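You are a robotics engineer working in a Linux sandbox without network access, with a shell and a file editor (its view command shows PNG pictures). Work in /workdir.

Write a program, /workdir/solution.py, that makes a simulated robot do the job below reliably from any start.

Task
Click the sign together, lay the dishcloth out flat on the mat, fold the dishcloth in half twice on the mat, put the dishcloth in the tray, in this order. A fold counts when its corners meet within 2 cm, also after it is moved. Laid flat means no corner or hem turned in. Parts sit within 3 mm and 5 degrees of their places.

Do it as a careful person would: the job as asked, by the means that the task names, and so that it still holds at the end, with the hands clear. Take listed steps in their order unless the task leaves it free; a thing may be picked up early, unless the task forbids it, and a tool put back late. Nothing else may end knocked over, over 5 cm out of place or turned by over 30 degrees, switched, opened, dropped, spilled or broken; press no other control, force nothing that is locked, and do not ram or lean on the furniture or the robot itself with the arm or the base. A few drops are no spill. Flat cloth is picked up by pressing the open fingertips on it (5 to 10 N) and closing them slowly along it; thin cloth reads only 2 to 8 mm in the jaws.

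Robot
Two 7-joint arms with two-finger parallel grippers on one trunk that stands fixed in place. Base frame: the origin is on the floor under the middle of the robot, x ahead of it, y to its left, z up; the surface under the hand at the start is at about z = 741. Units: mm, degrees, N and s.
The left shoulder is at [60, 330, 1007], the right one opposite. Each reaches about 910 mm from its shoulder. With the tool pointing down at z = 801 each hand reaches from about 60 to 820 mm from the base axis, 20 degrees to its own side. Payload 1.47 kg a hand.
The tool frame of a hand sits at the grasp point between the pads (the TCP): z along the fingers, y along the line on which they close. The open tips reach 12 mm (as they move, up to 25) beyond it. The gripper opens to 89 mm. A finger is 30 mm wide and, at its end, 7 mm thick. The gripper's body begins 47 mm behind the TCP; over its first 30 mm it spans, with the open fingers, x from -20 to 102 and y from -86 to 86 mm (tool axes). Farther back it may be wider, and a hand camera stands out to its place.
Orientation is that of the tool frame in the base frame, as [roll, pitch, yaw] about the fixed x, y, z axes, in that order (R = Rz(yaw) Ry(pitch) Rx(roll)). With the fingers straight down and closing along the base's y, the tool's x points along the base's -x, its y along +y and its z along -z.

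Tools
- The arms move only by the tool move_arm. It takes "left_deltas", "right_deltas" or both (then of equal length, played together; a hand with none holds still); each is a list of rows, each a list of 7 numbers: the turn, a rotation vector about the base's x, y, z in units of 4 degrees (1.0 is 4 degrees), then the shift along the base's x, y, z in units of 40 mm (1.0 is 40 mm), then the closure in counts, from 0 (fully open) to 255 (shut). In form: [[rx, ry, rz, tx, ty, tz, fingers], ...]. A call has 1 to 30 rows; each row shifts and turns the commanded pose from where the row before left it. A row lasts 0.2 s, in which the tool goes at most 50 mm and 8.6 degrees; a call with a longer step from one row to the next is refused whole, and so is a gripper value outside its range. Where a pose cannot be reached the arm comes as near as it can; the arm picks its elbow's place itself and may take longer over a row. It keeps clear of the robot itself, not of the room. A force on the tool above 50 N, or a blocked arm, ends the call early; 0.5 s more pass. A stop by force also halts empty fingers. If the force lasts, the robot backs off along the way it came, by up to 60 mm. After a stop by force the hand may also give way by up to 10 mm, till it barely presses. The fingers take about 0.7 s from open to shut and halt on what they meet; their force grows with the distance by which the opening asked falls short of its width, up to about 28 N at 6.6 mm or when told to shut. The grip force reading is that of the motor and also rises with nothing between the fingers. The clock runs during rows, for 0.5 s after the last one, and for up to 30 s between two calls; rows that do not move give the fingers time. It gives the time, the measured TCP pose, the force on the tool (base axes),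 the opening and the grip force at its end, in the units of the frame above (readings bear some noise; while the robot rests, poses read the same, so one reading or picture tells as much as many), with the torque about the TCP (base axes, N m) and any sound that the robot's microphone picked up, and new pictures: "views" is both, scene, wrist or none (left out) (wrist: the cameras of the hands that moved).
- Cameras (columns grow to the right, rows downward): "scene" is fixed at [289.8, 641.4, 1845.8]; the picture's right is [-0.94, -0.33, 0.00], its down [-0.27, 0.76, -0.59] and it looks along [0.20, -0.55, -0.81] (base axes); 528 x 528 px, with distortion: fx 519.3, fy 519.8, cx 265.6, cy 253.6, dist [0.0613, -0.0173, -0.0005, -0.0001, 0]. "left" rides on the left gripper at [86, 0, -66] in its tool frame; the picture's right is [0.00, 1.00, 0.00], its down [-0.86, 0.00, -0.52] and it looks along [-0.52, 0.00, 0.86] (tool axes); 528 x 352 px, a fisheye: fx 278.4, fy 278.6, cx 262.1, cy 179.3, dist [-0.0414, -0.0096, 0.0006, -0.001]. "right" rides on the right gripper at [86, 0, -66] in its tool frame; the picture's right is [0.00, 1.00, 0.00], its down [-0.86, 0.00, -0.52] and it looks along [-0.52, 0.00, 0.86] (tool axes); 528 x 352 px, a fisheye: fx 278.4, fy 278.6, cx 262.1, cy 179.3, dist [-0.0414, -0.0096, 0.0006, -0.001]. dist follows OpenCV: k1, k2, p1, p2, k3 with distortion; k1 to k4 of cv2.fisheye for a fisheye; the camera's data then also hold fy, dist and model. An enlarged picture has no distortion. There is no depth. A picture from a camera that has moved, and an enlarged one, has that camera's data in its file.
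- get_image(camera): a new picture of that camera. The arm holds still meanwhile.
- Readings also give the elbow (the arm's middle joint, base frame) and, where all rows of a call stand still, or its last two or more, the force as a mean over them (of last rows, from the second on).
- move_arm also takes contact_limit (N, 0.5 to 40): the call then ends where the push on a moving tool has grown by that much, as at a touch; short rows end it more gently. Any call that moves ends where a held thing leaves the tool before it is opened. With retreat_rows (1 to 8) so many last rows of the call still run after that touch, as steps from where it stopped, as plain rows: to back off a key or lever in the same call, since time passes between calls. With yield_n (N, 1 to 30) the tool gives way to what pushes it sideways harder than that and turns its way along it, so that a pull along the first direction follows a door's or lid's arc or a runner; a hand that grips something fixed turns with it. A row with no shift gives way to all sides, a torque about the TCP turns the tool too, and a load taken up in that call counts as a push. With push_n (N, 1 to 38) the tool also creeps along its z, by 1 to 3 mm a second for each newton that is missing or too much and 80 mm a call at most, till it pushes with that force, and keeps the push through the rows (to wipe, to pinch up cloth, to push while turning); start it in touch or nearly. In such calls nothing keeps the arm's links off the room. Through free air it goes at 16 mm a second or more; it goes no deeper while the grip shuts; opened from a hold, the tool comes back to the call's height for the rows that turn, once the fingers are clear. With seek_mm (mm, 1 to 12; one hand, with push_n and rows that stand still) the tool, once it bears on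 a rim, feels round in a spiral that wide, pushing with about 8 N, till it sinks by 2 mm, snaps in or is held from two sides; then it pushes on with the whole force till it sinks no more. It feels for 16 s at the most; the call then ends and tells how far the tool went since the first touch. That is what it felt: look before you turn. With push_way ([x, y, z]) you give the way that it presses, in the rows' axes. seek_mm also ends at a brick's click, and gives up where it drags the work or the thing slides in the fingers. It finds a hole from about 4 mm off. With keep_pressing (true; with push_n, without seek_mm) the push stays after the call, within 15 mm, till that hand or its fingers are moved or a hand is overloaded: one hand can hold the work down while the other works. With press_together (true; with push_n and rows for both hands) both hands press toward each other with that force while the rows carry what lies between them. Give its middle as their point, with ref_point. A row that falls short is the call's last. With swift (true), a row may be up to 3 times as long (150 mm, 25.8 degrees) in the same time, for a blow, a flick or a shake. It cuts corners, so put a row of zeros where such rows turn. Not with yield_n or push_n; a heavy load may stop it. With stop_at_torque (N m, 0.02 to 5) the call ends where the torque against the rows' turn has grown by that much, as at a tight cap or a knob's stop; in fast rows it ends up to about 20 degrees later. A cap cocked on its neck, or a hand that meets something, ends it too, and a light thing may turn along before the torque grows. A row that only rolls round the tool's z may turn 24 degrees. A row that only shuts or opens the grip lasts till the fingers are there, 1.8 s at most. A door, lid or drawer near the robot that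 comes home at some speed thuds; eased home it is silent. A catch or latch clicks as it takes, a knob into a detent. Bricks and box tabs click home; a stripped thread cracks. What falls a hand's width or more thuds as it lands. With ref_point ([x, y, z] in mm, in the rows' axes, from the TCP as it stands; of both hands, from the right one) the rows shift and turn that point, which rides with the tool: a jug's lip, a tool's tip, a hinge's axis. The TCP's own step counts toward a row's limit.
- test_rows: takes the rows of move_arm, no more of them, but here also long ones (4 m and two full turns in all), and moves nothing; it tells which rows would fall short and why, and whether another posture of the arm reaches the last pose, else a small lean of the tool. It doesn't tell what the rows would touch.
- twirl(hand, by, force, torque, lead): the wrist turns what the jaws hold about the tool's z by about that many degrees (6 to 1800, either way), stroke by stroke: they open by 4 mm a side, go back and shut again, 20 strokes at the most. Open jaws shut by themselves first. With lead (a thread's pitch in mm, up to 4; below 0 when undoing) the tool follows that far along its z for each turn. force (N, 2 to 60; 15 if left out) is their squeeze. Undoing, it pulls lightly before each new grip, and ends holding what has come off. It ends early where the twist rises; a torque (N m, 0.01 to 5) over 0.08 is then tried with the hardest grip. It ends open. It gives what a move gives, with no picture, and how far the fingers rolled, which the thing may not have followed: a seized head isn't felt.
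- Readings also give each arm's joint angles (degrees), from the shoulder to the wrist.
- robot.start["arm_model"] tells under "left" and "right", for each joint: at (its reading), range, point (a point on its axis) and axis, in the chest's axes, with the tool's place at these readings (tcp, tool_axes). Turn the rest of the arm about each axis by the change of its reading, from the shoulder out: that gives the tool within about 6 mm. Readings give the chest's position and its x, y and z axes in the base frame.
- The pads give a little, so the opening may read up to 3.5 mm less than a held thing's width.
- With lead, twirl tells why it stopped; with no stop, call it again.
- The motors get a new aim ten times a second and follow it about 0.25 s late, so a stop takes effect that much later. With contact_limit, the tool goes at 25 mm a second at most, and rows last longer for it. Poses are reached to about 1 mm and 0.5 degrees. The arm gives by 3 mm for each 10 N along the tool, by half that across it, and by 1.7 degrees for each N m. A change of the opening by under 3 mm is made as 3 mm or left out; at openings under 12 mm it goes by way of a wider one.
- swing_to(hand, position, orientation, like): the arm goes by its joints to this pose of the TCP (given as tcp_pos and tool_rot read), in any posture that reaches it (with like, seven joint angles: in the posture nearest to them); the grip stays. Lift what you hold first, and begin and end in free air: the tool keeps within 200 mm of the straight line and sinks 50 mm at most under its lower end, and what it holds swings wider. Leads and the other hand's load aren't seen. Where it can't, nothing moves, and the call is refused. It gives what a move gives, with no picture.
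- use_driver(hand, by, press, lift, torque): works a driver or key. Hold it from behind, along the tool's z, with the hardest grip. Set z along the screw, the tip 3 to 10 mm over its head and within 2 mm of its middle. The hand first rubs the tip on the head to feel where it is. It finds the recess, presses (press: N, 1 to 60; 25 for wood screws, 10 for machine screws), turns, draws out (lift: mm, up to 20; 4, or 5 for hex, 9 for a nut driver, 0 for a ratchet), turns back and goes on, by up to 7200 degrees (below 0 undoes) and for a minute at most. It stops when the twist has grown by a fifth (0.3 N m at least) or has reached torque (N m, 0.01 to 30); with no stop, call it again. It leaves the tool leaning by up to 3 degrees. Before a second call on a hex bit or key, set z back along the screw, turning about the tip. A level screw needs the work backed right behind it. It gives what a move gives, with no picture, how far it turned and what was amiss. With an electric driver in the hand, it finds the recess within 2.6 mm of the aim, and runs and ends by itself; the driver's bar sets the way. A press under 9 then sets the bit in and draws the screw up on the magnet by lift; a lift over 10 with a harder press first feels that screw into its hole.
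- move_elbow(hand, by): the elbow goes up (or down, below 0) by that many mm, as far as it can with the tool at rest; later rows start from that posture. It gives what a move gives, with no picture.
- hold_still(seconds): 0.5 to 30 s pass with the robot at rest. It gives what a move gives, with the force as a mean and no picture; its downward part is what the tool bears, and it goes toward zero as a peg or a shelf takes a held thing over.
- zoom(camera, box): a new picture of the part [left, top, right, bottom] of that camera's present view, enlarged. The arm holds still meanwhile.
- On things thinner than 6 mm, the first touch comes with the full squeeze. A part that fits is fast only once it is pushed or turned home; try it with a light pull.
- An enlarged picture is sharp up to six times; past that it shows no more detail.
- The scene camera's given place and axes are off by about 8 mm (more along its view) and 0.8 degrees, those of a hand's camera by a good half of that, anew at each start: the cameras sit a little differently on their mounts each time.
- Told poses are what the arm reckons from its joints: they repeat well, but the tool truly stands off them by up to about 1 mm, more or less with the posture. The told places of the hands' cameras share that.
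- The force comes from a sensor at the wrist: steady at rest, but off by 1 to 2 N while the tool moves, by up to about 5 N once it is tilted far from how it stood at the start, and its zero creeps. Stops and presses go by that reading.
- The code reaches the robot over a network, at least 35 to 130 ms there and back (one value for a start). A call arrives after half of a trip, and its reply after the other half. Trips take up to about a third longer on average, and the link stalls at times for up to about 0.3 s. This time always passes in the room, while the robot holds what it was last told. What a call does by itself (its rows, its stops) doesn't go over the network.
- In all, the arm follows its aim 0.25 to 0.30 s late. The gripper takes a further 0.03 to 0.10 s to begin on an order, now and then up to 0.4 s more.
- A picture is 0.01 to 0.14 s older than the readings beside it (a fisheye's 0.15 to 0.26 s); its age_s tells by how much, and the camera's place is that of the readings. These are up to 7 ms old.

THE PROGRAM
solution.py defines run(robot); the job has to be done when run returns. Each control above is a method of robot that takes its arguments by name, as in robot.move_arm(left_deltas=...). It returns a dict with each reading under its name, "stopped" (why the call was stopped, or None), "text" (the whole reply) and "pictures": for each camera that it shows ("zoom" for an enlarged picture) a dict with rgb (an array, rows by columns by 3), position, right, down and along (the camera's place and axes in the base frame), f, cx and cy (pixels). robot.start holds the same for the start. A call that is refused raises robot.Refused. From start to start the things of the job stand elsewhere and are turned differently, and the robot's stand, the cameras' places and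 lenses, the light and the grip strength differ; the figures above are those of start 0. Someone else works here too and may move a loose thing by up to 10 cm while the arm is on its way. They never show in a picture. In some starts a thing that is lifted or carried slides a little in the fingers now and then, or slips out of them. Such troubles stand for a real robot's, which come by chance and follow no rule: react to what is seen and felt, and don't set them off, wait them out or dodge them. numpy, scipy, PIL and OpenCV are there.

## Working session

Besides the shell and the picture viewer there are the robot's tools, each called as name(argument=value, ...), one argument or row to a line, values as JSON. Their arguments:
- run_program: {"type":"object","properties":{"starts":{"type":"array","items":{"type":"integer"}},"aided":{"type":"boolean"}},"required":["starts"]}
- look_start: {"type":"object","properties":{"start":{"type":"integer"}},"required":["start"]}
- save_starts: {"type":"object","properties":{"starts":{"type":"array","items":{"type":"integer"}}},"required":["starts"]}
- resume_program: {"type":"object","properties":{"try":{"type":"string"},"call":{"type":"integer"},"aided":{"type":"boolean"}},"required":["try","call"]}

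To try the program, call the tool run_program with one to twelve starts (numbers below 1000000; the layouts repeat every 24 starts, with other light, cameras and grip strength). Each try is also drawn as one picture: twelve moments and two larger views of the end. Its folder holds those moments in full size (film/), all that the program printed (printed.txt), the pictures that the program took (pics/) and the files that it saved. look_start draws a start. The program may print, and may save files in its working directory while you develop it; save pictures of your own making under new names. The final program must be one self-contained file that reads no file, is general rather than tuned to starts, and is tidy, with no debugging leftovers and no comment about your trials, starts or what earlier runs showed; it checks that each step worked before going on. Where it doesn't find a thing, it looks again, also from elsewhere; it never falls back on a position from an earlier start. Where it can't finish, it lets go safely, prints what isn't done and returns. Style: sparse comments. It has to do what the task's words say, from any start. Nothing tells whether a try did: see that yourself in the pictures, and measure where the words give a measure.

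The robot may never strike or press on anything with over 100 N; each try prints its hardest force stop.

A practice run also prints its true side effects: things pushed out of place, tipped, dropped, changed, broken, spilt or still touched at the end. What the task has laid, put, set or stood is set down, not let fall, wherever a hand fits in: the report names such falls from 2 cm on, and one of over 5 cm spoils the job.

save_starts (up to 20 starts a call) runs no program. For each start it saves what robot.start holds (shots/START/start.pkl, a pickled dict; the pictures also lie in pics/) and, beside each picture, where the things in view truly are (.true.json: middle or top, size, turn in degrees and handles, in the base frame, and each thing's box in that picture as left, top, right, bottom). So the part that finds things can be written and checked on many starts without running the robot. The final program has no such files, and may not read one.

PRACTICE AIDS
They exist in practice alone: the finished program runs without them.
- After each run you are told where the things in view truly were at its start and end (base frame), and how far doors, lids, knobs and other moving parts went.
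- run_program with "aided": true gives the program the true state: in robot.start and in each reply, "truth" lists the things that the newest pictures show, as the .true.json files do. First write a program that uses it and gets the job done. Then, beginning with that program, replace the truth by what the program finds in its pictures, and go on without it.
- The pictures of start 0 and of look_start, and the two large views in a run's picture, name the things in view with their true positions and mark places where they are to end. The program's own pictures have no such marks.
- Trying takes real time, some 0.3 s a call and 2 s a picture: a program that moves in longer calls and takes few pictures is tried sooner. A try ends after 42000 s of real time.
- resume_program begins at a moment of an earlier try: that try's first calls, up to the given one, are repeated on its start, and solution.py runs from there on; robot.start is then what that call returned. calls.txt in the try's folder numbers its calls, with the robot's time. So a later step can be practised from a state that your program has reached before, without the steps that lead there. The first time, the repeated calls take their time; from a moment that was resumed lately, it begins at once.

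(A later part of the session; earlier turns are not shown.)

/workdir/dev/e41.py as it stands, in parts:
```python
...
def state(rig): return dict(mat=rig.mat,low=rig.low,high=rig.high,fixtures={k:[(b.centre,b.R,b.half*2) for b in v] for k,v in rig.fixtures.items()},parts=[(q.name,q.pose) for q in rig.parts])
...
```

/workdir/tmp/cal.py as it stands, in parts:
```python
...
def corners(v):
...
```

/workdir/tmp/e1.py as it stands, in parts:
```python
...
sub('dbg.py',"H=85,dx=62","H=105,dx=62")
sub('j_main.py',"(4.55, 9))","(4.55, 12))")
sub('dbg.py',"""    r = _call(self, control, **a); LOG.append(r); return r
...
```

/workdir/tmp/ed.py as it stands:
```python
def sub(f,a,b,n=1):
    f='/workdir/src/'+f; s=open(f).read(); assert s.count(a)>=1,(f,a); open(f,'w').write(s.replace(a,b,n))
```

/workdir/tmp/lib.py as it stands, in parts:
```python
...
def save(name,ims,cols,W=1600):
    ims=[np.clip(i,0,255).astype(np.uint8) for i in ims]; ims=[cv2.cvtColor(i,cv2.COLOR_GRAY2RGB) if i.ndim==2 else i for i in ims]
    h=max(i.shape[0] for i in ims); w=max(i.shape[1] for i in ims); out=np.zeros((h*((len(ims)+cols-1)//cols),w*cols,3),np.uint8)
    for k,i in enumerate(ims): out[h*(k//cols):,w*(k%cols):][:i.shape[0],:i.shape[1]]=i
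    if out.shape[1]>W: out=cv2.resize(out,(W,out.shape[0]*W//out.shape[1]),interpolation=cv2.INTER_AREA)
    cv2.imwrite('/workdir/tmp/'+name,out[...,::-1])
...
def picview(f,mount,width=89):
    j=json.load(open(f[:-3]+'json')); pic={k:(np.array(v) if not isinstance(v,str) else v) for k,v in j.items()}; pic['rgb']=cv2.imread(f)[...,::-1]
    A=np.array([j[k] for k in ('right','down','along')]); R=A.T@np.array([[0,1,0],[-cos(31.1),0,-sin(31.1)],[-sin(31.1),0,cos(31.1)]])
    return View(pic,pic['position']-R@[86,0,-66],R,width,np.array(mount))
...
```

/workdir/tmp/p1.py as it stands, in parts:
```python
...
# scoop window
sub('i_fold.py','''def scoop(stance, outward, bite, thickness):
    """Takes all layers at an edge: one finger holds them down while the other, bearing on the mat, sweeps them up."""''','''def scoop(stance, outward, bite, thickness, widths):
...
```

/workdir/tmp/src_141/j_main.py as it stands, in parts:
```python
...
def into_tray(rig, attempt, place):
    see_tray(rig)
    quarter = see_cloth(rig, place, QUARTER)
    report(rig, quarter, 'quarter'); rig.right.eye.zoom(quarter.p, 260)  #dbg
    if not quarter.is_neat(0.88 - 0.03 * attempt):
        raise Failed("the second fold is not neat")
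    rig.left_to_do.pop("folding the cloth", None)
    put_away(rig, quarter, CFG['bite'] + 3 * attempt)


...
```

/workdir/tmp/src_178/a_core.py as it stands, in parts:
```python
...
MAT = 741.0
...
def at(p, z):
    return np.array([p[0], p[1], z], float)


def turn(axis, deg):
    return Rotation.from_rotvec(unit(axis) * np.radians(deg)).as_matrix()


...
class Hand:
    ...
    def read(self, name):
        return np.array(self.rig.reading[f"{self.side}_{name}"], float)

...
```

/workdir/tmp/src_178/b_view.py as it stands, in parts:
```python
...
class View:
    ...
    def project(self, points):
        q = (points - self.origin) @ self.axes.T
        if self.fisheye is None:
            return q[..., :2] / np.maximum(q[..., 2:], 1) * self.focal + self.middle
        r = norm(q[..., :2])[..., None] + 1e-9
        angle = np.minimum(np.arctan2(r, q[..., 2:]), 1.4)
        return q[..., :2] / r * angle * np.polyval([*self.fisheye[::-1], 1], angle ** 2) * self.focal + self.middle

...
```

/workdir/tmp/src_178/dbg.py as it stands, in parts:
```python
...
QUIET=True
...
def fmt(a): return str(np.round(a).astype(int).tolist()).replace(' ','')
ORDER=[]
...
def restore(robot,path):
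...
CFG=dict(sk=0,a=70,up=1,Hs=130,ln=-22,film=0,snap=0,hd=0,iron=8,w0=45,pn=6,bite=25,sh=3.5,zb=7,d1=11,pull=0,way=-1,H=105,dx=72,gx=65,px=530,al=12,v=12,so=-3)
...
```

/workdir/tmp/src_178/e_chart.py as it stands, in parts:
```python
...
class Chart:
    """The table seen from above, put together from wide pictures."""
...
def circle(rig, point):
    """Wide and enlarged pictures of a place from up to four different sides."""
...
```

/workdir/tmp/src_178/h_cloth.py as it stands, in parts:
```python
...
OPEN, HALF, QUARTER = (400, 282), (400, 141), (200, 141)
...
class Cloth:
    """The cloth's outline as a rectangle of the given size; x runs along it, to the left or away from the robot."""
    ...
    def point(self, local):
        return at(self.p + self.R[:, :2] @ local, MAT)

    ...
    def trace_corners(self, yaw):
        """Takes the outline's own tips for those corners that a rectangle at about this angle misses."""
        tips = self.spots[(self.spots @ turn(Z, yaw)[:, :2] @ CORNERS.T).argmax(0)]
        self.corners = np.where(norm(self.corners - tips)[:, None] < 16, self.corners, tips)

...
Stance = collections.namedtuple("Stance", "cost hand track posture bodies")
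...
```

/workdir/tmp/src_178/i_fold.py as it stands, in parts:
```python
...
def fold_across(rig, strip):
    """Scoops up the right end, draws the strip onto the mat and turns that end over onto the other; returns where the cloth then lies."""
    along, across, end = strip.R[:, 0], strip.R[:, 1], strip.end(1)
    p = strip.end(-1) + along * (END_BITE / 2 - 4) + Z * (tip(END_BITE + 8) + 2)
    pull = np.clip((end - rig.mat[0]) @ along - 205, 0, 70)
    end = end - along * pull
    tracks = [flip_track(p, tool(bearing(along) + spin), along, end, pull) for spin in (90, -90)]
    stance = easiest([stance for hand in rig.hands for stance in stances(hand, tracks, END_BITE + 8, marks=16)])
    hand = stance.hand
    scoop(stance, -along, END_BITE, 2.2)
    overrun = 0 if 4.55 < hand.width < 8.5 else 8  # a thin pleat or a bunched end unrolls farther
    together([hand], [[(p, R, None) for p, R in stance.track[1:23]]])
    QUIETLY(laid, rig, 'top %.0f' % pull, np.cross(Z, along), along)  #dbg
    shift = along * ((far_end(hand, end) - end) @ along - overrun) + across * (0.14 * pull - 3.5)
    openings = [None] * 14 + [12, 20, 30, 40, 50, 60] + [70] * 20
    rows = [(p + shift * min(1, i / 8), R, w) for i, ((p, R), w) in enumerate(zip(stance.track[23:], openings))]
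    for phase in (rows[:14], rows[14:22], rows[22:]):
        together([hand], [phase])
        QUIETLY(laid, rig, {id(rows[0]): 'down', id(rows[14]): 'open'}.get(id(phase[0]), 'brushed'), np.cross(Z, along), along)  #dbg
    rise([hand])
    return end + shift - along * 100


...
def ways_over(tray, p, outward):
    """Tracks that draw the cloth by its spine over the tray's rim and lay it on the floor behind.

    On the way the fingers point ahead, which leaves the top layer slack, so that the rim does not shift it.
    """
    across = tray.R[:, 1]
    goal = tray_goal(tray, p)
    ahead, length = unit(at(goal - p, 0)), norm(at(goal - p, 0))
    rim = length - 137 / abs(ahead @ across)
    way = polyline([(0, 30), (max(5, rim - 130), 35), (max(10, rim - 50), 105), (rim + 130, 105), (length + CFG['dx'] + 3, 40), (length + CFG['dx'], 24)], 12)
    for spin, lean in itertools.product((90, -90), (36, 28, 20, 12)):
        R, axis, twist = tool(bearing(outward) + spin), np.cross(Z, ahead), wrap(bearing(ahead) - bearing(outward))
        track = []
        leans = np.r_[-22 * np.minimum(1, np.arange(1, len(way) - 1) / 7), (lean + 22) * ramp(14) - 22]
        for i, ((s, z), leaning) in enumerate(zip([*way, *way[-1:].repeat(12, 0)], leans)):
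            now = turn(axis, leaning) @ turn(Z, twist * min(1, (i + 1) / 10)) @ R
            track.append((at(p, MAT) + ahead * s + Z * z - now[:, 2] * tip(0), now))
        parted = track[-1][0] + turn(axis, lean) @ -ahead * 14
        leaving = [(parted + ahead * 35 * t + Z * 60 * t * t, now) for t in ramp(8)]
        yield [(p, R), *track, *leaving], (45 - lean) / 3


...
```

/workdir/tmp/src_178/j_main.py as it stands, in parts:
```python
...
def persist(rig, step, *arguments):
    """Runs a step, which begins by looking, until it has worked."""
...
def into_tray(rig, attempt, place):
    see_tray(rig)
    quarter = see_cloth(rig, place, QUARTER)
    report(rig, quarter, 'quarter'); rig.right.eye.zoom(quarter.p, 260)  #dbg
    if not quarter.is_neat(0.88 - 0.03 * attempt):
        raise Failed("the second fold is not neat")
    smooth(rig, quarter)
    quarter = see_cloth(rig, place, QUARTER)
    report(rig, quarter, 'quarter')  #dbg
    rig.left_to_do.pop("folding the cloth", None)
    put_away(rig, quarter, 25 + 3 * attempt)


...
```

```bash
cd /workdir; for n in 0 24 72 168 144 107 48 96; do echo "== $n"; grep -E " (snap|FAILED|open m|pinch)" runs/179_start$n/log.txt | cut -d' ' -f2- | sed 's/snap //' | cut -c1-120; done
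```

```text
== 0
open m0.84 a0.88 yaw -22 at [-34,354] warp 3 err 55 w [287,280]
open m0.83 a0.91 yaw 86 at [-6,8] warp 12 err 6 w [279,274]
open m0.87 a0.93 yaw 91 at [4,4] warp 6 err 6 w [274,276]
pinch [2.6, 3.2]
hang [[1,20,-149],[11,23,-147]] [[2,-30,-147],[11,-21,-147]] [2.6, 3.2]
laid [[118,24,-26],[122,26,-24]] [[121,-28,-25],[122,-23,-24]] [2.6, 3.2]
free [[144,23,-113],[145,25,-111]] [[144,-29,-114],[146,-24,-113]] [49.9, 49.9]
== 24
open m0.85 a0.90 yaw -20 at [-32,348] warp 4 err 53 w [290,279]
open m0.88 a0.93 yaw 88 at [-10,2] warp 6 err 6 w [286,273]
open m0.91 a0.96 yaw 90 at [4,8] warp 3 err 6 w [284,277]
pinch [2.3, 4.3]
hang [[-14,20,-148],[-1,24,-147]] [[-2,-23,-148],[8,-18,-148]] [2.3, 2.3]
laid [[115,21,-27],[122,26,-26]] [[117,-21,-26],[122,-18,-25]] [2.3, 2.3]
free [[144,19,-113],[145,25,-112]] [[142,-22,-114],[148,-18,-113]] [50.2, 49.5]
== 72
open m0.87 a0.90 yaw -22 at [-32,350] warp 3 err 53 w [287,284]
open m0.87 a0.93 yaw 87 at [-8,4] warp 14 err 3 w [285,279]
open m0.93 a0.97 yaw 90 at [2,6] warp 1 err 4 w [282,283]
pinch [5.4, 2.4]
hang [[2,8,-145],[18,26,-143]] [[-6,-25,-146],[-2,-10,-148]] [2.4, 2.4]
laid [[112,20,-26],[120,30,-26]] [[117,-25,-26],[121,-13,-25]] [2.4, 2.4]
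free [[136,18,-113],[144,28,-112]] [[143,-24,-113],[146,-11,-113]] [50.0, 49.6]
== 168
open m0.84 a0.88 yaw -22 at [-32,348] warp 3 err 53 w [287,279]
open m0.88 a0.93 yaw 88 at [-4,-2] warp 7 err 5 w [280,278]
open m0.91 a0.95 yaw 91 at [4,2] warp 6 err 7 w [277,282]
pinch [6.0, 2.3]
hang [[-11,25,-147],[83,21,-79]] [[-6,-24,-148],[3,-7,-149]] [2.8, 2.3]
laid [[110,29,-26],[118,32,-25]] [[117,-23,-26],[124,-17,-25]] [2.3, 2.3]
free [[135,27,-114],[144,31,-112]] [[142,-23,-114],[149,-18,-112]] [49.7, 50.4]
== 144
open m0.83 a0.88 yaw -20 at [-34,350] warp 9 err 54 w [289,275]
open m0.85 a0.92 yaw 88 at [-8,6] warp 9 err 11 w [276,274]
open m0.87 a0.94 yaw 88 at [4,8] warp 7 err 9 w [275,278]
open m0.87 a0.93 yaw 89 at [0,4] warp 7 err 11 w [273,276]
open m0.87 a0.94 yaw 90 at [4,8] warp 6 err 10 w [274,277]
pinch [2.4, 2.4]
hang [[0,23,-132],[13,17,-157]] [[-10,-21,-147],[15,-22,-146]] [2.4, 2.4]
laid [[101,27,-26],[140,19,-26]] [[120,-20,-26],[121,-26,-24]] [2.4, 2.4]
free [[127,27,-115],[164,19,-115]] [[145,-20,-116],[146,-26,-114]] [49.6, 50.4]
== 107
open m0.82 a0.84 yaw -13 at [-48,412] warp 10 err 60 w [291,292]
open m0.93 a0.99 yaw 89 at [2,12] warp 8 err 18 w [281,281]
open m0.93 a0.99 yaw 90 at [6,8] warp 7 err 17 w [279,282]
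open m0.93 a0.99 yaw 90 at [4,8] warp 8 err 17 w [280,284]
open m0.93 a0.99 yaw 90 at [4,6] warp 5 err 17 w [279,281]
pinch [2.7, 4.1]
hang [[-25,15,-120],[7,17,-141]] [[1,-17,-147],[3,-12,-148]] [2.7, 2.4]
laid [[92,21,-27],[119,21,-27]] [[119,-17,-26],[123,-16,-24]] [2.7, 2.4]
free [[116,21,-114],[141,22,-114]] [[145,-15,-114],[149,-13,-113]] [49.7, 50.5]
== 48
open m0.82 a0.88 yaw -22 at [-32,352] warp 3 err 53 w [286,275]
open m0.81 a0.90 yaw 88 at [-8,8] warp 16 err 8 w [279,268]
open m0.85 a0.93 yaw 90 at [6,10] warp 7 err 9 w [276,271]
open m0.85 a0.92 yaw 90 at [0,6] warp 8 err 7 w [275,274]
open m0.85 a0.93 yaw 90 at [4,8] warp 5 err 8 w [274,273]
pinch [4.8, 4.4]
hang [[-8,20,-149],[-2,25,-143]] [[5,-29,-147],[14,-18,-147]] [2.2, 2.2]
laid [[122,21,-26],[120,26,-25]] [[118,-28,-25],[124,-21,-24]] [2.2, 2.2]
free [[147,21,-114],[146,26,-113]] [[143,-27,-113],[149,-21,-112]] [49.6, 50.3]
== 96
open m0.82 a0.86 yaw -22 at [-40,350] warp 3 err 61 w [286,277]
open m0.87 a0.92 yaw 87 at [-12,12] warp 6 err 6 w [279,276]
open m0.89 a0.94 yaw 90 at [4,6] warp 6 err 6 w [275,279]
open m0.88 a0.94 yaw 90 at [0,8] warp 7 err 7 w [274,278]
open m0.88 a0.94 yaw 90 at [2,6] warp 7 err 6 w [275,279]
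open m0.88 a0.94 yaw 90 at [0,8] warp 8 err 6 w [274,280]
open m0.88 a0.94 yaw 90 at [4,4] warp 6 err 5 w [276,279]
pinch [2.5, 2.5]
hang [[3,23,-149],[11,27,-146]] [[3,-26,-147],[5,-16,-149]] [2.5, 2.5]
laid [[121,22,-26],[121,29,-25]] [[116,-26,-25],[123,-19,-24]] [2.5, 2.5]
free [[147,22,-113],[146,28,-112]] [[141,-26,-114],[147,-18,-113]] [49.9, 49.6]
```

```bash
cd /workdir; sed -n 200,330p src/h_cloth.py
```

```text
            alongs = (rig.low[0] + 42 + pull - cloth.p[0] + sides * sin(cloth.yaw)) / cos(cloth.yaw)
            choices.append(pressings(hand, way, list(zip(alongs, sides, (0, 2, 5)))))
        slide(best_pair(*choices))
    rig.uncovered = True
    for part in rig.parts:
        part.confirmed &= norm(part.p - far) > 220


def draw_up(rig, cloth):
    """Draws a cloth that hangs far over the edge onto the table, as far as there is room; tells whether it did."""
    hem = np.linspace(cloth.point((200, -141)), cloth.point((200, 141)), 20)
    pulls = np.arange(0, 150, 5)
    hems = hem + pulls[:, None, None] * cloth.R[:, 0]
    room = (pulls * np.cumprod(rig.clearance(np.insert(hems, 3, 15, axis=2), floor=False) > 0)).max()
    pull = min(room, rig.mat[0][0] + 150 - hem[0, 0])
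    dbg('draw up', room, round(pull))  #dbg
    if pull < 25 or abs(cloth.yaw) > 40:
        return False
    way = np.linspace(at(cloth.p, cloth.yaw), at(cloth.p + cloth.R[:, 0] * pull, cloth.yaw), 10)
    places = np.array([(164, 105, 0), (164, 70, 2), (135, 105, 4), (135, 70, 6)])
    try:
        pair = best_pair(*(pressings(hand, way, places * (1, hand.sign, 1)) for hand in rig.hands))
    except Failed:
        return False
    slide(pair)
    return True


def way_round(cloth, centre, yaw):
    """Poses (x, y, yaw) that swing the cloth round its far corner, which first draws back from what stands behind."""
    corner = np.array([200, -141, 0])
    start, end = cloth.p + cloth.R @ corner, centre + turn(Z, yaw) @ corner
    way = []
    for t in np.linspace(0, 1, 2 + int((7 * abs(yaw - cloth.yaw) + norm(end - start)) / 18)):
        shares = (min(1, 2.5 * t), t * t, 0) if start[0] > end[0] else (min(1, 2.5 * t), t, 0)
        now = cloth.yaw + (yaw - cloth.yaw) * t
        way.append(at(start + (end - start) * shares - turn(Z, now) @ corner, now))
    return way


def swing_round(rig, cloth, centre, yaw):
    way = way_round(cloth, centre, yaw)
    pair = best_pair(pressings(rig.left, way, [(160, -105, 0), (125, -105, 3), (160, -60, 3), (165, -10, 6)]),
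                     pressings(rig.right, way, [(along, -105, along / 15 + 11) for along in range(-135, 70, 20)]))
    dbg('slide', [(float(s.cost.round(1)), fmt((s.track[0][0] - cloth.p) @ cloth.R)) for s in pair])  #dbg
    slide(pair)


def draw_corners(rig, cloth, pairs, shifts, yaw):
    """Shifts two corners at once, each under one hand; the first pair that the hands can reach is taken."""
    ways = []
    for i, (corner, shift) in enumerate(zip(cloth.corners, shifts)):
        now = yaw + cloth.twist(i, yaw)
        begin, end = corner - turn(Z, now)[:, :2] @ CORNERS[i] * 36, corner + turn(Z, yaw)[:, :2] @ (shift - CORNERS[i] * 36)
        ways.append(np.linspace(at(begin, now), at(end, yaw), max(8, int(norm(shifts).max() / 12))))
    for pair in pairs:
        with contextlib.suppress(Failed):
            chosen = best_pair(*(pressings(hand, ways[i], [(0, 0, 0)]) for hand, i in zip(rig.hands, pair)))
            dbg('draw', pair, fmt(shifts), 'twist', [round(cloth.twist(i, yaw)) for i in range(4)], [float(s.cost.round(1)) for s in chosen])  #dbg
            break
    else:
        raise Failed("the hands cannot reach the cloth's corners")
    slide(chosen)


def square_up(rig, cloth, centre, yaw):
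    """Draws the two corners of one long edge to their places, which pulls the rest straight."""
    misses = CORNERS * OPEN / 2 - ((cloth.corners - centre) @ turn(Z, yaw))[:, :2]
    pairs = sorted(((1, 0), (2, 3)), key=lambda pair: -sum(norm(misses[i]) + misses[i, 1] * CORNERS[i, 1] for i in pair))
    draw_corners(rig, cloth, pairs, misses + CORNERS * (2, 0), yaw)


def widen(rig, cloth, yaw):
    """Pulls the narrower end taut, which draws a pleat out."""
    pairs = ((0, 3), (3, 0)) if cloth.widths[0] < cloth.widths[1] else ((1, 2), (2, 1))
    draw_corners(rig, cloth, pairs, CORNERS * (0, (OPEN[1] - cloth.widths.min()) / 2 + 10), yaw)


def lay_out(rig, place):
    centre, yaw = rig.mat
    hem = centre + np.linspace((-141, -200, 10), (141, -200, 10), 9)
    goal = centre + Y * np.clip(35 - rig.tray.distance(hem).min(), 0, 14)
    cloth = see_cloth(rig, place, OPEN)
    report(rig, cloth, 'open')  #dbg
    if draw_up(rig, cloth):
        cloth = see_cloth(rig, place, OPEN)
        report(rig, cloth, 'open')  #dbg
    for step, warp in enumerate((6, 6, 6, 6, 7, 7, 8, 10, 12, 14)):
        if norm(cloth.spots.mean(0) - goal) > 150 or cloth.is_neat() and abs(cloth.yaw - yaw - 90) > 20:
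            swing_round(rig, cloth, goal, yaw + 90)
        else:
            cloth.trace_corners(yaw + 90)
            report(rig, cloth, 'open')  #dbg
            if (np.abs((cloth.corners - centre) @ turn(Z, yaw))[:, :2] < (160, 226)).all() and cloth.warp < warp:
                return cloth
            if step % 2 == 0 and cloth.widths.min() < 270 and cloth.warp < 30:
                widen(rig, cloth, yaw + 90)
            else:
                square_up(rig, cloth, goal, yaw + 90)
        cloth = see_cloth(rig, centre, OPEN)
    raise Hopeless("the cloth could not be laid out on the mat")
```

```bash
cd /workdir; cat tmp/lib.py; for n in 144 107; do grep -E " (open|draw) " runs/179_start$n/log.txt | tail -7 | cut -c1-140; ls runs/179_start$n/pics | grep png | tail -19 | tr '\n' ' '; done; grep -n "def shades" -A48 src/e_chart.py; grep -n "class Chart" -A62 src/e_chart.py
```

```text
import glob,pickle
exec(''.join(open(f).read() for f in sorted(glob.glob('/workdir/src/[a-z]_*.py')))+open('/workdir/src/dbg.py').read())
class Fake:
    def __init__(s,n): s.start=pickle.load(open(f'/workdir/shots/{n}/start.pkl','rb'))
def survey(n):
    d=glob.glob(f'/workdir/runs/04[45]_start{n+24}/out.pkl')[0]; o=pickle.load(open(d,'rb'))
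    T={}
    for t in o.pop('truth'): T.setdefault(t['name'],[]).append(t)
    return {k:View(*v) for k,v in o.items()},T
def save(name,ims,cols,W=1600):
    ims=[np.clip(i,0,255).astype(np.uint8) for i in ims]; ims=[cv2.cvtColor(i,cv2.COLOR_GRAY2RGB) if i.ndim==2 else i for i in ims]
    h=max(i.shape[0] for i in ims); w=max(i.shape[1] for i in ims); out=np.zeros((h*((len(ims)+cols-1)//cols),w*cols,3),np.uint8)
    for k,i in enumerate(ims): out[h*(k//cols):,w*(k%cols):][:i.shape[0],:i.shape[1]]=i
    if out.shape[1]>W: out=cv2.resize(out,(W,out.shape[0]*W//out.shape[1]),interpolation=cv2.INTER_AREA)
    cv2.imwrite('/workdir/tmp/'+name,out[...,::-1])
def closeups(n):
    o=pickle.load(open(f'/workdir/runs/046_start{n}/out.pkl','rb')); return {k:View(*v) for k,v in o.items()}
def overlay(v,pieces,hidden=None,g=.6,sp=1.5):
    im=(255*(v.rgb/255)**g).astype(np.uint8).copy()
    pts,nr=outline(v,pieces,hidden or [],sp)
    for u in v.project(pts): cv2.circle(im,tuple((u*8).round().astype(int).tolist()),9,(255,255,0),-1,shift=3)
    return im
def dark(v): return -np.log(cv2.GaussianBlur(v.rgb[...,2],(0,0),.8)+12)
import json
def picview(f,mount,width=89):
    j=json.load(open(f[:-3]+'json')); pic={k:(np.array(v) if not isinstance(v,str) else v) for k,v in j.items()}; pic['rgb']=cv2.imread(f)[...,::-1]
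    A=np.array([j[k] for k in ('right','down','along')]); R=A.T@np.array([[0,1,0],[-cos(31.1),0,-sin(31.1)],[-sin(31.1),0,cos(31.1)]])
    return View(pic,pic['position']-R@[86,0,-66],R,width,np.array(mount))
def unpack(t):
    pic=dict(t[0]); pic['rgb']=cv2.imdecode(pic['rgb'],1); return View(pic,*t[1:])
KINDS={'foot':Foot,'post':Post,'frame':Frame,'card':Card,'clip':Clip}
def dataset(pat='runs/06[01]_start*/data.pkl'):
    for f in sorted(glob.glob(pat)):
        o=pickle.load(open(f,'rb')); rig=Rig(Fake(0)); st=o['state']; rig.mat,rig.low,rig.high=st['mat'],st['low'],st['high']
        rig.fixtures={k:[Box(*b) for b in v] for k,v in st['fixtures'].items()}
        rig.parts=[KINDS[n](*pose) for n,pose in st['parts'] if n!='post']+[true_part(t) for t in o['truth'].get('sign post',[])]
        yield int(f.split('start')[1].split('/')[0]),rig,o
#55 open m0.87 a0.94 yaw 88 at [4,8] warp 7 err 9 w [275,278]
#55 draw (2, 3) [[-3,-1],[3,0],[-2,3],[-10,6]] twist [0, 0, 0, 0] [0.0, 0.0]
#76 open [[-148,-199,1],[-132,203,1],[147,193,1],[132,-206,1]]
#76 open m0.87 a0.93 yaw 89 at [0,4] warp 7 err 11 w [273,276]
#76 draw (1, 0) [[-1,-6],[10,-5],[0,1],[-4,3]] twist [0, 0, 0, 0] [0.1, 0.0]
#98 open [[-140,-195,1],[-130,205,1],[149,201,1],[140,-198,1]]
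#98 open m0.87 a0.94 yaw 90 at [4,8] warp 6 err 10 w [274,277]
067_right.png 068_scene.png 085_left.png 093_right.png 094_scene.png 112_left.png 119_right.png 120_scene.png 123_right.png 141_scene.png 142_zoom.png 144_scene.png 145_zoom.png 148_scene.png 149_zoom.png 154_left.png 161_right.png 162_scene.png 163_zoom.png #56 open m0.93 a0.99 yaw 90 at [6,8] warp 7 err 17 w [279,282]
#56 draw (2, 3) [[0,1],[-5,2],[-8,2],[1,5]] twist [0, 0, 0, 0] [0.9, 0.0]
#76 open [[-146,-197,1],[-131,200,1],[148,193,1],[134,-203,1]]
#76 open m0.93 a0.99 yaw 90 at [4,8] warp 8 err 17 w [280,284]
#76 draw (1, 0) [[4,-3],[-7,2],[-2,0],[0,-1]] twist [0, 0, 0, 0] [0.2, 0.0]
#96 open [[-142,-199,1],[-130,201,1],[148,191,1],[138,-200,1]]
#96 open m0.93 a0.99 yaw 90 at [4,6] warp 5 err 17 w [279,281]
072_scene.png 088_left.png 095_right.png 096_scene.png 111_left.png 118_right.png 119_scene.png 122_right.png 125_right.png 140_scene.png 141_zoom.png 143_scene.png 144_zoom.png 147_scene.png 148_zoom.png 153_left.png 160_right.png 161_scene.png 162_zoom.png 24:def shades(view):
25-    """The picture's colours less those of the table, which is the bluest large thing in it.
26-
27-    Burnt-out white is taken for cloth next to red stripes, and for the tray or paper elsewhere.
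28-    """
29-    rgb = cv2.GaussianBlur(view.rgb, (0, 0), 0.9)
30-    r, g, b = np.log(rgb + 4).transpose(2, 0, 1)
31-    colours = np.stack([r - g, b - g, g], -1)
32-    lit = colours[g > np.percentile(g, 90) - 1.3]
33-    blueness = lit[:, 1] - lit[:, 0]
34-    mode = np.percentile(blueness, 96)
35-    for _ in range(3):
36-        mode = np.median(blueness[np.abs(blueness - mode) < 0.08])
37-    colours -= np.median(lit[np.abs(blueness - mode) < 0.08], 0)
38-    burnt = (rgb.max(-1) > 243) & (rgb.min(-1) > 180)
39-    striped = cv2.dilate(np.uint8(colours[..., 0] > 0.35), np.ones((31, 31)))[burnt]
40-    colours[burnt] = np.where(striped[:, None], (0.27, -0.27, 1), (0.13, -0.27, 1))
41-    return colours
42-
43-
44-def matches(colours, shade):
45-    low, high = np.transpose(SHADES[shade])
46-    return ((colours > low) & (colours < high)).all(-1)
47-
48-
49-def grown(mask, mm):
50-    """The mask grown by so many millimetres, or shrunk if below zero."""
51-    if mm < 0:
52-        return ~grown(~mask, -mm)
53-    return cv2.distanceTransform(np.uint8(~mask), cv2.DIST_L2, 5) <= mm / CELL
54-
55-
56-def largest(mask):
57-    _, labels, stats, _ = cv2.connectedComponentsWithStats(np.uint8(mask))
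58-    return labels == 1 + stats[1:, 4].argmax() if len(stats) > 1 else mask
59-
60-
61-def footprint(pieces, half):
62-    mask = np.zeros((2 * half + 1, 2 * half + 1), np.uint8)
63-    for piece in pieces:
64-        cv2.fillConvexPoly(mask, cv2.convexHull(np.int32((piece[:, 1::-1] / CELL + half) * 16)), 1, shift=4)
65-    return mask > 0
66-
67-
68-def share(layer, mask):
69-    """The mean of a layer under a mask, for each place of the mask."""
70-    return cv2.filter2D(layer, -1, np.float32(mask) / mask.sum(), borderType=cv2.BORDER_CONSTANT)
71-
72-
73:class Chart:
74-    """The table seen from above, put together from wide pictures."""
75-
76-    def __init__(self, views, low=(130, -720), high=(1030, 800)):
77-        self.views = views
78-        self.grid = np.stack(np.meshgrid(*(np.arange(a, a + (b - a) // (4 * CELL) * 4 * CELL - 1, CELL) for a, b in zip(low[:2], high[:2])), indexing="ij"), -1)
79-        self.colours = [shades(view) for view in views]
80-        self.free = [~own_hand(view, 5 if view.mount.any() else 16) & (colours[..., 2] > -1.7)
81-                     for view, colours in zip(views, self.colours)]
82-
83-    def cover(self, pieces, margin=5):
84-        """Leaves out whatever these pieces account for."""
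85-        self.free = [free & ~stencil(view, pieces, margin) for view, free in zip(self.views, self.free)]
86-
87-    def layer(self, shade, z):
88-        """For each cell at this height, how far the pictures show this shade there; steep views count most."""
89-        coarse = cv2.resize(self.grid, None, fx=0.25, fy=0.25)
90-        points = np.dstack([coarse, np.full(coarse.shape[:2], z)])
91-        shown, seen = 0, 0.02
92-        for view, colours, free in zip(self.views, self.colours, self.free):
93-            pixels, weight = (cv2.resize(np.float32(values), self.grid.shape[1::-1])
94-                              for values in (view.project(points), unit(view.origin - points)[..., 2] ** 6))
95-            both = cv2.remap(np.float32(np.dstack([matches(colours, shade) & free, free])), pixels, None, cv2.INTER_LINEAR)
96-            shown, seen = shown + both[..., 0] * weight, seen + both[..., 1] * weight
97-        return shown / seen
98-
99-    def best(self, score, yaws):
100-        """The best value, place and yaw of a map that is made for each yaw."""
101-        found = []
102-        for yaw in yaws:
103-            values = score(turn(Z, yaw))
104-            cell = np.unravel_index(values.argmax(), values.shape)
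105-            found.append((values[cell], at(self.grid[cell], TABLE), yaw))
106-        return max(found, key=lambda way: way[0])
107-
108-    def slab(self, evidence, size, yaws):
109-        piece = block((-size[0] / 2, size[0] / 2), (-size[1] / 2, size[1] / 2), (0,))
110-
111-        def score(R):
112-            return share(evidence, footprint([piece @ R.T], int(norm(piece[0]) / CELL) + 2))
113-
114-        return self.best(score, self.best(score, yaws)[2] + np.arange(-2, 2.1, 0.5))
115-
116-    def find(self, kind, allowed, disturbed):
117-        """Score and pose for each way in which such a part may lie, the likeliest first."""
118-        found = [(self.spot(kind, R, allowed), handicap) for R, handicap in kind.lies if disturbed or kind is not Card or not handicap]
119-        return [way[0] for way in sorted(found, key=lambda way: way[1] - way[0][0])]
120-
121-    def spot(self, kind, R, allowed):
122-        """Score and pose of the likeliest part of this kind that lies in orientation R, at any yaw."""
123-        model = kind(Z * 0, R)
124-        pieces = placed(model.solid, -model.centre, R)
125-        floor, top, raised = np.vstack(pieces)[:, 2].min(), np.vstack(pieces)[:, 2].max(), kind.raised * model.upright
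126-        cuts = [(self.layer(kind.shade, round(TABLE + raised + (top - floor) * level)),
127-                 [piece * kind.core for piece in pieces if piece[:, 2].min() <= floor + (top - floor) * level <= piece[:, 2].max()])
128-                for level in kind.levels]
129-        clutter = 0.5 * self.layer("cloth", 741) + self.layer("brown", 750) if kind is Post else 0
130-
131-        def score(spin):
132-            masks = [footprint(placed(cut, 0, spin), 44) for _, cut in cuts]
133-            around = grown(masks[0], 20) & ~grown(masks[0], 10)
134-            inside = np.mean([share(layer, mask) for (layer, _), mask in zip(cuts, masks)], 0)
135-            return (inside - share(0.7 * cuts[0][0] + clutter, around)) * allowed
```

```bash
cd /workdir; sed -n 1,22p src/e_chart.py; cat > tmp/flat.py <<'P'
from lib import *
import sys
def load(d,fs):
    st=pickle.load(open(d+'/state.pkl','rb'))
    return st,[picview(d+'/pics/'+f+'.png',st['mounts'][0 if 'left' in f else 1]) for f in fs]
if __name__=='__main__':
  ims=[]
  for a in sys.argv[1:]:
    d,*fs=a.split(','); d='/workdir/runs/'+d; st,vs=load(d,fs); M=st['mat'][0]; S=1.6
    C=np.array(eval([l.split()[2] for l in open(d+'/log.txt') if ' open [[' in l][-1]))+M
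    ch=Chart(vs,st['low']-12,st['high']); cl=Cloth(ch,OPEN); cl.trace_corners(90)
    xs,ys=np.meshgrid(M[0]+175-np.arange(350*S)/S,M[1]+245-np.arange(490*S)/S,indexing='ij')
    px=lambda P:tuple(np.int32([(M[1]+245-P[1])*S,(M[0]+175-P[0])*S]).tolist())
    for v in vs:
        im=cv2.remap(v.rgb,np.float32(v.project(np.dstack([xs,ys,xs*0+742]))),None,cv2.INTER_CUBIC).clip(0,255).astype(np.uint8).copy()
        for r in cl.rim: cv2.circle(im,px(cl.point(r)),0,(0,0,0),-1)
        for c in C: cv2.circle(im,px(c),3,(0,0,255),1)
        for c in cl.corners: cv2.circle(im,px(c),3,(255,255,0),1)
        ims.append(im)
  save('a.png',ims,2,1600)
P
cd tmp; rm -f a.png; python3 flat.py 179_start144,112_left,119_right 179_start107,111_left,118_right
```

```text
# ---------------------------------------------------------------- finding things

# Ranges of log R/G, log B/G and log G, each less the table's own.
SHADES = {
    "table": ((-0.09, 0.06), (-0.10, 0.20), (-1.2, 0.5)),
    "mat": ((0.04, 0.135), (-0.32, -0.19), (-0.3, 0.5)),
    "tray": ((-0.14, 0.15), (-0.45, -0.15), (0.42, 2)),
    "paper": ((0.11, 0.25), (-0.30, -0.12), (0.05, 2)),
    "black": ((0.08, 0.26), (-0.25, -0.09), (-1.5, -0.1)),
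    "steel": ((0.09, 0.24), (-0.225, -0.08), (0.0, 2)),
    "grey": ((0.08, 0.26), (-0.25, -0.08), (-1.7, 0.5)),
    "red": ((0.62, 3), (-0.45, 0.05), (-1.5, 0.3)),
    "yellow": ((0.1, 0.55), (-3, -0.58), (-1, 2)),
    "brown": ((0.27, 0.62), (-0.95, -0.37), (-0.9, 0.6)),
    "cloth": ((0.145, 3), (-0.37, -0.19), (-1.3, 2)),
}
CELL = 2.0
KIT = ((Foot, 1), (Card, 1), (Clip, 1), (Frame, 1), (Post, 2))
OUTLOOKS = {"left": ((430, 400), (640, 420), (640, 140)), "right": ((640, -60), (640, -350), (440, -130))}
```

View /workdir/tmp/a.png

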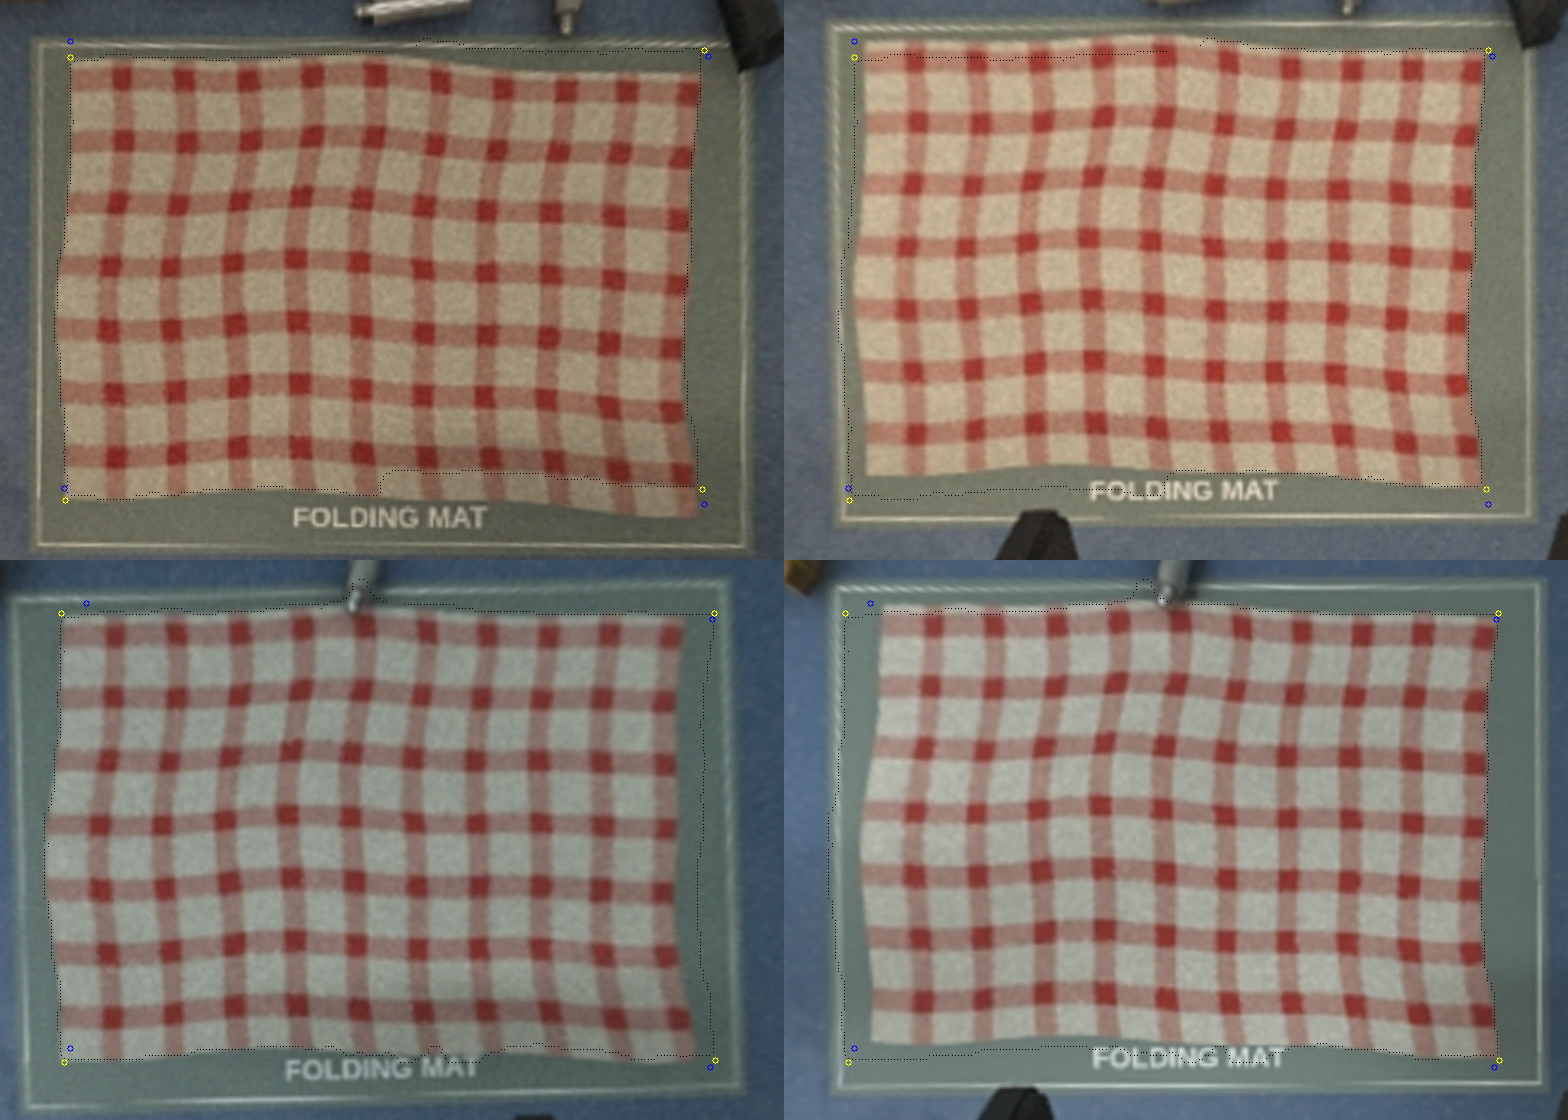

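```bash
cd /workdir/tmp; cat > off.py <<'P'
from flat import *
import re
for r in sys.argv[1:]:
 for d in sorted(glob.glob('/workdir/runs/%s_start*'%r)):
    L=open(d+'/log.txt').read(); o=re.findall(r'#(\d+) open (\[\[\S+)',L)[-1]; m=re.findall(r'B-T left,right (\S+) (\S+)',L)[0]; p=re.findall(r' pinch (.*)',L)
    calls=[l.split() for l in open(d+'/calls.txt') if l[0].isdigit()]; n=sum(1 for c in calls if int(c[0])<=int(o[0]) and c[3] in('get_image','zoom'))
    fs=[f.split('/')[-1][:-4] for f in sorted(glob.glob(d+'/pics/*.png')) if '/000_' not in f][:n]
    st,vs=load(d,[[f for f in fs if s in f][-1] for s in ('left','right')]); C=np.array(eval(o[1]))+st['mat'][0]
    cl=Cloth(Chart(vs,st['low']-12,st['high']),OPEN); cl.trace_corners(90); C=C[C[:,1].argsort()]
    print(d.split('/')[-1],'L',fmt(((cl.corners[1]+cl.corners[2])/2-C[2:].mean(0))[:2]),m[0],' R',fmt(((cl.corners[0]+cl.corners[3])/2-C[:2].mean(0))[:2]),m[1],p)
P
python3 off.py 179 176; grep -h -E "CFG|B-T" ../runs/150_start*/log.txt | cut -d' ' -f2- | sed 's/strip.*right//' | paste - - | cut -c1-100
```

```text
179_start0 L [2,-1] [1,-2]  R [1,5] [2,-5] ['[2.6, 3.2]']
179_start107 L [-8,10] [25,1]  R [4,-2] [5,-2] ['[2.7, 4.1]']
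179_start120 L [-3,0] [0,-3]  R [-1,1] [3,-3] ['[2.9, 2.9]']
179_start144 L [-9,-1] [37,9]  R [6,2] [1,6] ['[2.4, 2.4]']
179_start168 L [4,-6] [9,-3]  R [-1,0] [6,-6] ['[6.0, 2.3]']
179_start192 L [1,2] [0,-3]  R [0,2] [4,-4] ['[2.2, 2.2]']
179_start216 L [-1,-5] [-1,-4]  R [4,-2] [3,-8] ['[2.9, 3.3]']
179_start24 L [-4,-1] [1,-6]  R [3,-2] [6,-4] ['[2.3, 4.3]']
179_start48 L [-5,-2] [-1,-4]  R [3,3] [5,-6] ['[4.8, 4.4]']
179_start72 L [-1,0] [8,-10]  R [2,-1] [4,-13] ['[5.4, 2.4]']
179_start83 L [0,2] [0,-3]  R [1,0] [5,-6] ['[2.5, 2.5]']
179_start96 L [-2,-4] [-1,-5]  R [-2,0] [6,-8] ['[2.5, 2.5]']
176_start72 L [-40,192] [1,-4]  R [41,-190] [6,-5] ['[2.4, 2.4]']
176_start73 L [3,220] [1,-7]  R [17,-177] [5,-8] ['[2.5, 2.5]']
176_start74 L [-22,262] [0,-3]  R [-24,-128] [5,-5] ['[3.2, 3.2]']
176_start76 L [8,205] [0,-1]  R [6,-194] [3,-5] ['[4.3, 2.3]']
176_start77 L [-34,199] [0,-5]  R [46,-193] [6,-7] ['[2.4, 2.4]']
176_start78 L [-5,205] [1,-5]  R [15,-195] [3,-7] ['[2.4, 2.4]']
176_start79 L [-15,230] [0,-2]  R [-2,-158] [5,-6] ['[2.4, 2.4]']
176_start80 L [-12,203] [-1,-5]  R [30,-195] [3,-7] ['[2.4, 3.6]']
176_start82 L [-9,203] [-2,-5]  R [20,-194] [5,-7] ['[2.4, 2.4]']
176_start85 L [-27,218] [-3,-6]  R [14,-172] [4,-6] ['[2.3, 2.3]']
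176_start89 L [17,199] [-1,-4]  R [-5,-198] [5,-6] ['[5.9, 2.5]']
176_start90 L [-10,205] [-3,-5]  R [26,-196] [5,-8] ['[2.4, 3.2]']
CFG o1=42,off=0,zb=7,pn=6	 [-1,-3] [3,-5]
CFG o1=42,off=5,zb=10,pn=6	 [7,-122] [232,143]
 [7,-122] [232,143]	 [7,-122] [232,143]
CFG o1=42,off=0,zb=7,pn=3	 [-2,-5] [4,-8]
CFG o1=42,off=-5,zb=10,pn=6	 [1,-3] [3,-6]
CFG o1=50,off=-5,zb=7,pn=6,w0=75	 [-2,-3] [5,-7]
CFG o1=42,off=5,zb=10,pn=3	 [-2,-6] [3,-8]
CFG o1=42,off=-5,zb=10,pn=6	 [3,-4] [5,-6]
CFG o1=50,off=5,zb=10,pn=6,w0=75	 [-2,-2] [3,-7]
CFG o1=42,off=5,zb=7,pn=6	CFG o1=42,off=0,zb=7,pn=6
 [-2,-2] [4,-8]	CFG o1=42,off=-5,zb=7,pn=3
 [56,-9] [0,11]	CFG o1=42,off=0,zb=10,pn=6
 [-2,-4] [4,-9]	
```

```bash
cd /workdir; for d in 162_start76 164_start82 168_start89; do ls runs/$d | tr '\n' ' '; grep -E " (scoop|top|brushed|far|strip m|miss)" runs/$d/log.txt | cut -c1-70 | head -9; done; grep -n "def pressings" -B1 -A3 src/h_cloth.py | head -3
```

```text
calls.txt film.png log.txt printed.txt solution.py state.pkl #86 strip m0.94 a0.99 yaw 90 B-T left,right [-1,-1] [5,-5]
#91 miss -5.5 roll 2.14 [ 450.3 -324.1  764. ] [-3.6 -0.9 10.7]
#92 miss 10.9 roll 1.86 [ 450.7 -324.2  763.9] [-4.  -0.2 12. ]
#93 miss -9.5 roll 2.41 [ 450.8 -324.5  763.8] [-4.1 -1.5 12.4]
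#94 miss 0.5 roll 1.93 [ 451. -324.  764.] [-2.2 -0.5 11.5]
#96 scoop 9.2 9.2
#98 top 3 [[-1,-2,-1],[27,-233,133],[37,-221,114]] y190
#100 far right 0.88 87.5 [-2,-11,0]
#106 brushed [[-1,-2,-1],[0,16,0],[8,13,3]] y190
calls.txt film.png log.txt printed.txt solution.py state.pkl #65 strip m0.95 a1.00 yaw 94 B-T left,right [-1,-6] [4,-7]
#70 miss -1.9 roll 2.14 [ 515.8 -224.4  764.5] [-4.4 -1.1  9.8]
#72 scoop 10.5 10.5
#74 top 0 [[-2,-5,-1],[17,-236,135],[29,-222,113]] y202
#76 far right 0.94 94.5 [-8,-6,0]
#82 brushed [[-2,-6,-1],[-5,9,1],[-5,10,3]] y212
#136 miss -2.0 roll 4.87 [514.  -23.8 767.3] [-3.4 -2.9 11.1]
#138 scoop 10.5 7.5
calls.txt film film.png log.txt pics printed.txt solution.py state.pkl #66 strip m0.92 a0.99 yaw 88 B-T left,right [0,-3] [4,-6]
#73 miss 14.4 roll 2.14 [ 445.8 -175.3  763.7] [-2.6  2.  11.8]
#74 miss 2.9 roll 2.86 [ 445.6 -176.1  763.6] [-2.5  0.8 11.1]
#76 scoop 10.8 10.5
#78 top 1 [[0,-3,-2],[15,-226,134],[31,-216,111]] y191
#80 far left 0.92 89.5 [-8,-7,0]
#86 brushed [[0,-3,-1],[-1,21,-2],[5,25,1]] y212
#135 miss -3.4 roll 4.87 [461.   39.2 767.3] [-3.6 -2.8 11.2]
#137 scoop 2.5 2.5
165-
166:def pressings(hand, way, places):
167-    """Stances for pressing on one of these places of the cloth (along, across, drawback) as it goes its way."""
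```

```bash
cd /workdir; cat > dev/e79.py <<'P'
def run(robot):
    global QUIET,scoop,stances; QUIET=True
    name,line=open('/workdir/dev/cfgs.txt').read().strip().split(' ',1); CFG.update(eval('dict(%s)'%line))
    n=int(name.split('start')[1])
    if 'arm_model' not in robot.start:
        robot.start['arm_model']=pickle.load(open('/workdir/shots/%d/start.pkl'%(n%24),'rb'))['arm_model']
    for s in ('left','right'): robot.start.setdefault('pictures',{}).update(robot.get_image(camera=s)['pictures'])
    robot.start.update({k:v for k,v in robot.hold_still(seconds=.5).items() if k!='pictures'})
    rig=restore(robot,'/workdir/runs/%s/state.pkl'%name); ORDER[:]=[3,2,1,0]; rig.left_to_do=collections.defaultdict(int)
    L=open('/workdir/runs/%s/log.txt'%name).read(); yaw=float(re.search(r'strip m.* yaw (\d+)',L)[1]); C=np.array(eval(re.search(r'strip (\[\[\S+)',L)[1]))+rig.mat[0]
    p=at(np.array(re.search(r'roll \S+ \[(.*?)\]',L)[1].split(),float),MAT)
    class Strip:
        R=turn(Z,yaw)
        def end(s,k): return p-s.R[:,0]*18 if k<0 else at(C[1],MAT)+s.R[:,1]*68+s.R[:,0]*4
    keepers=scoop,stances
    def scoop(*a):
        global scoop,stances
        scoop,stances=keepers
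    def stances(hand,tracks,*a,**k): return [Stance(0,hand,t,0,0) for t in tracks if hand.opening==0 and t[0][1][:,1]@hand.R[:,1]>0]
    place=fold_across(rig,Strip()); QUIET=False
    persist(rig,into_tray,place); persist(rig,check_tray)
P
cd tmp; python3 - <<'P'
from ed import sub
sub('i_fold.py',"overrun = 0 if 4.55 < hand.width < 8.5 else 8 ","overrun = 0 if 4.55 < hand.width < 8.5 else CFG['orun'] ")
sub('j_main.py',"25 + 3 * attempt","CFG['bite'] + 3 * attempt")
sub('dbg.py',"sk=0,","orun=8,sk=0,")
sub('i_fold.py',"(length + CFG['dx'] + 3, 40), (length + CFG['dx'], 24)","(length + 75, 40), (length + 72, 24)")
P
cd ..; echo '164_start82 orun=8' > dev/cfgs.txt; ./mk.sh e79
```

```text
(no output)
```

resume_program(
  try="164_start82",
  call=72,
  aided=true,
)

```text
refused: try: one of 179_start83, 179_start216, 179_start0, 179_start192, 179_start24, 179_start72, 179_start120, 179_start168, 179_start107, 179_start48, 179_start144, 179_start96
```

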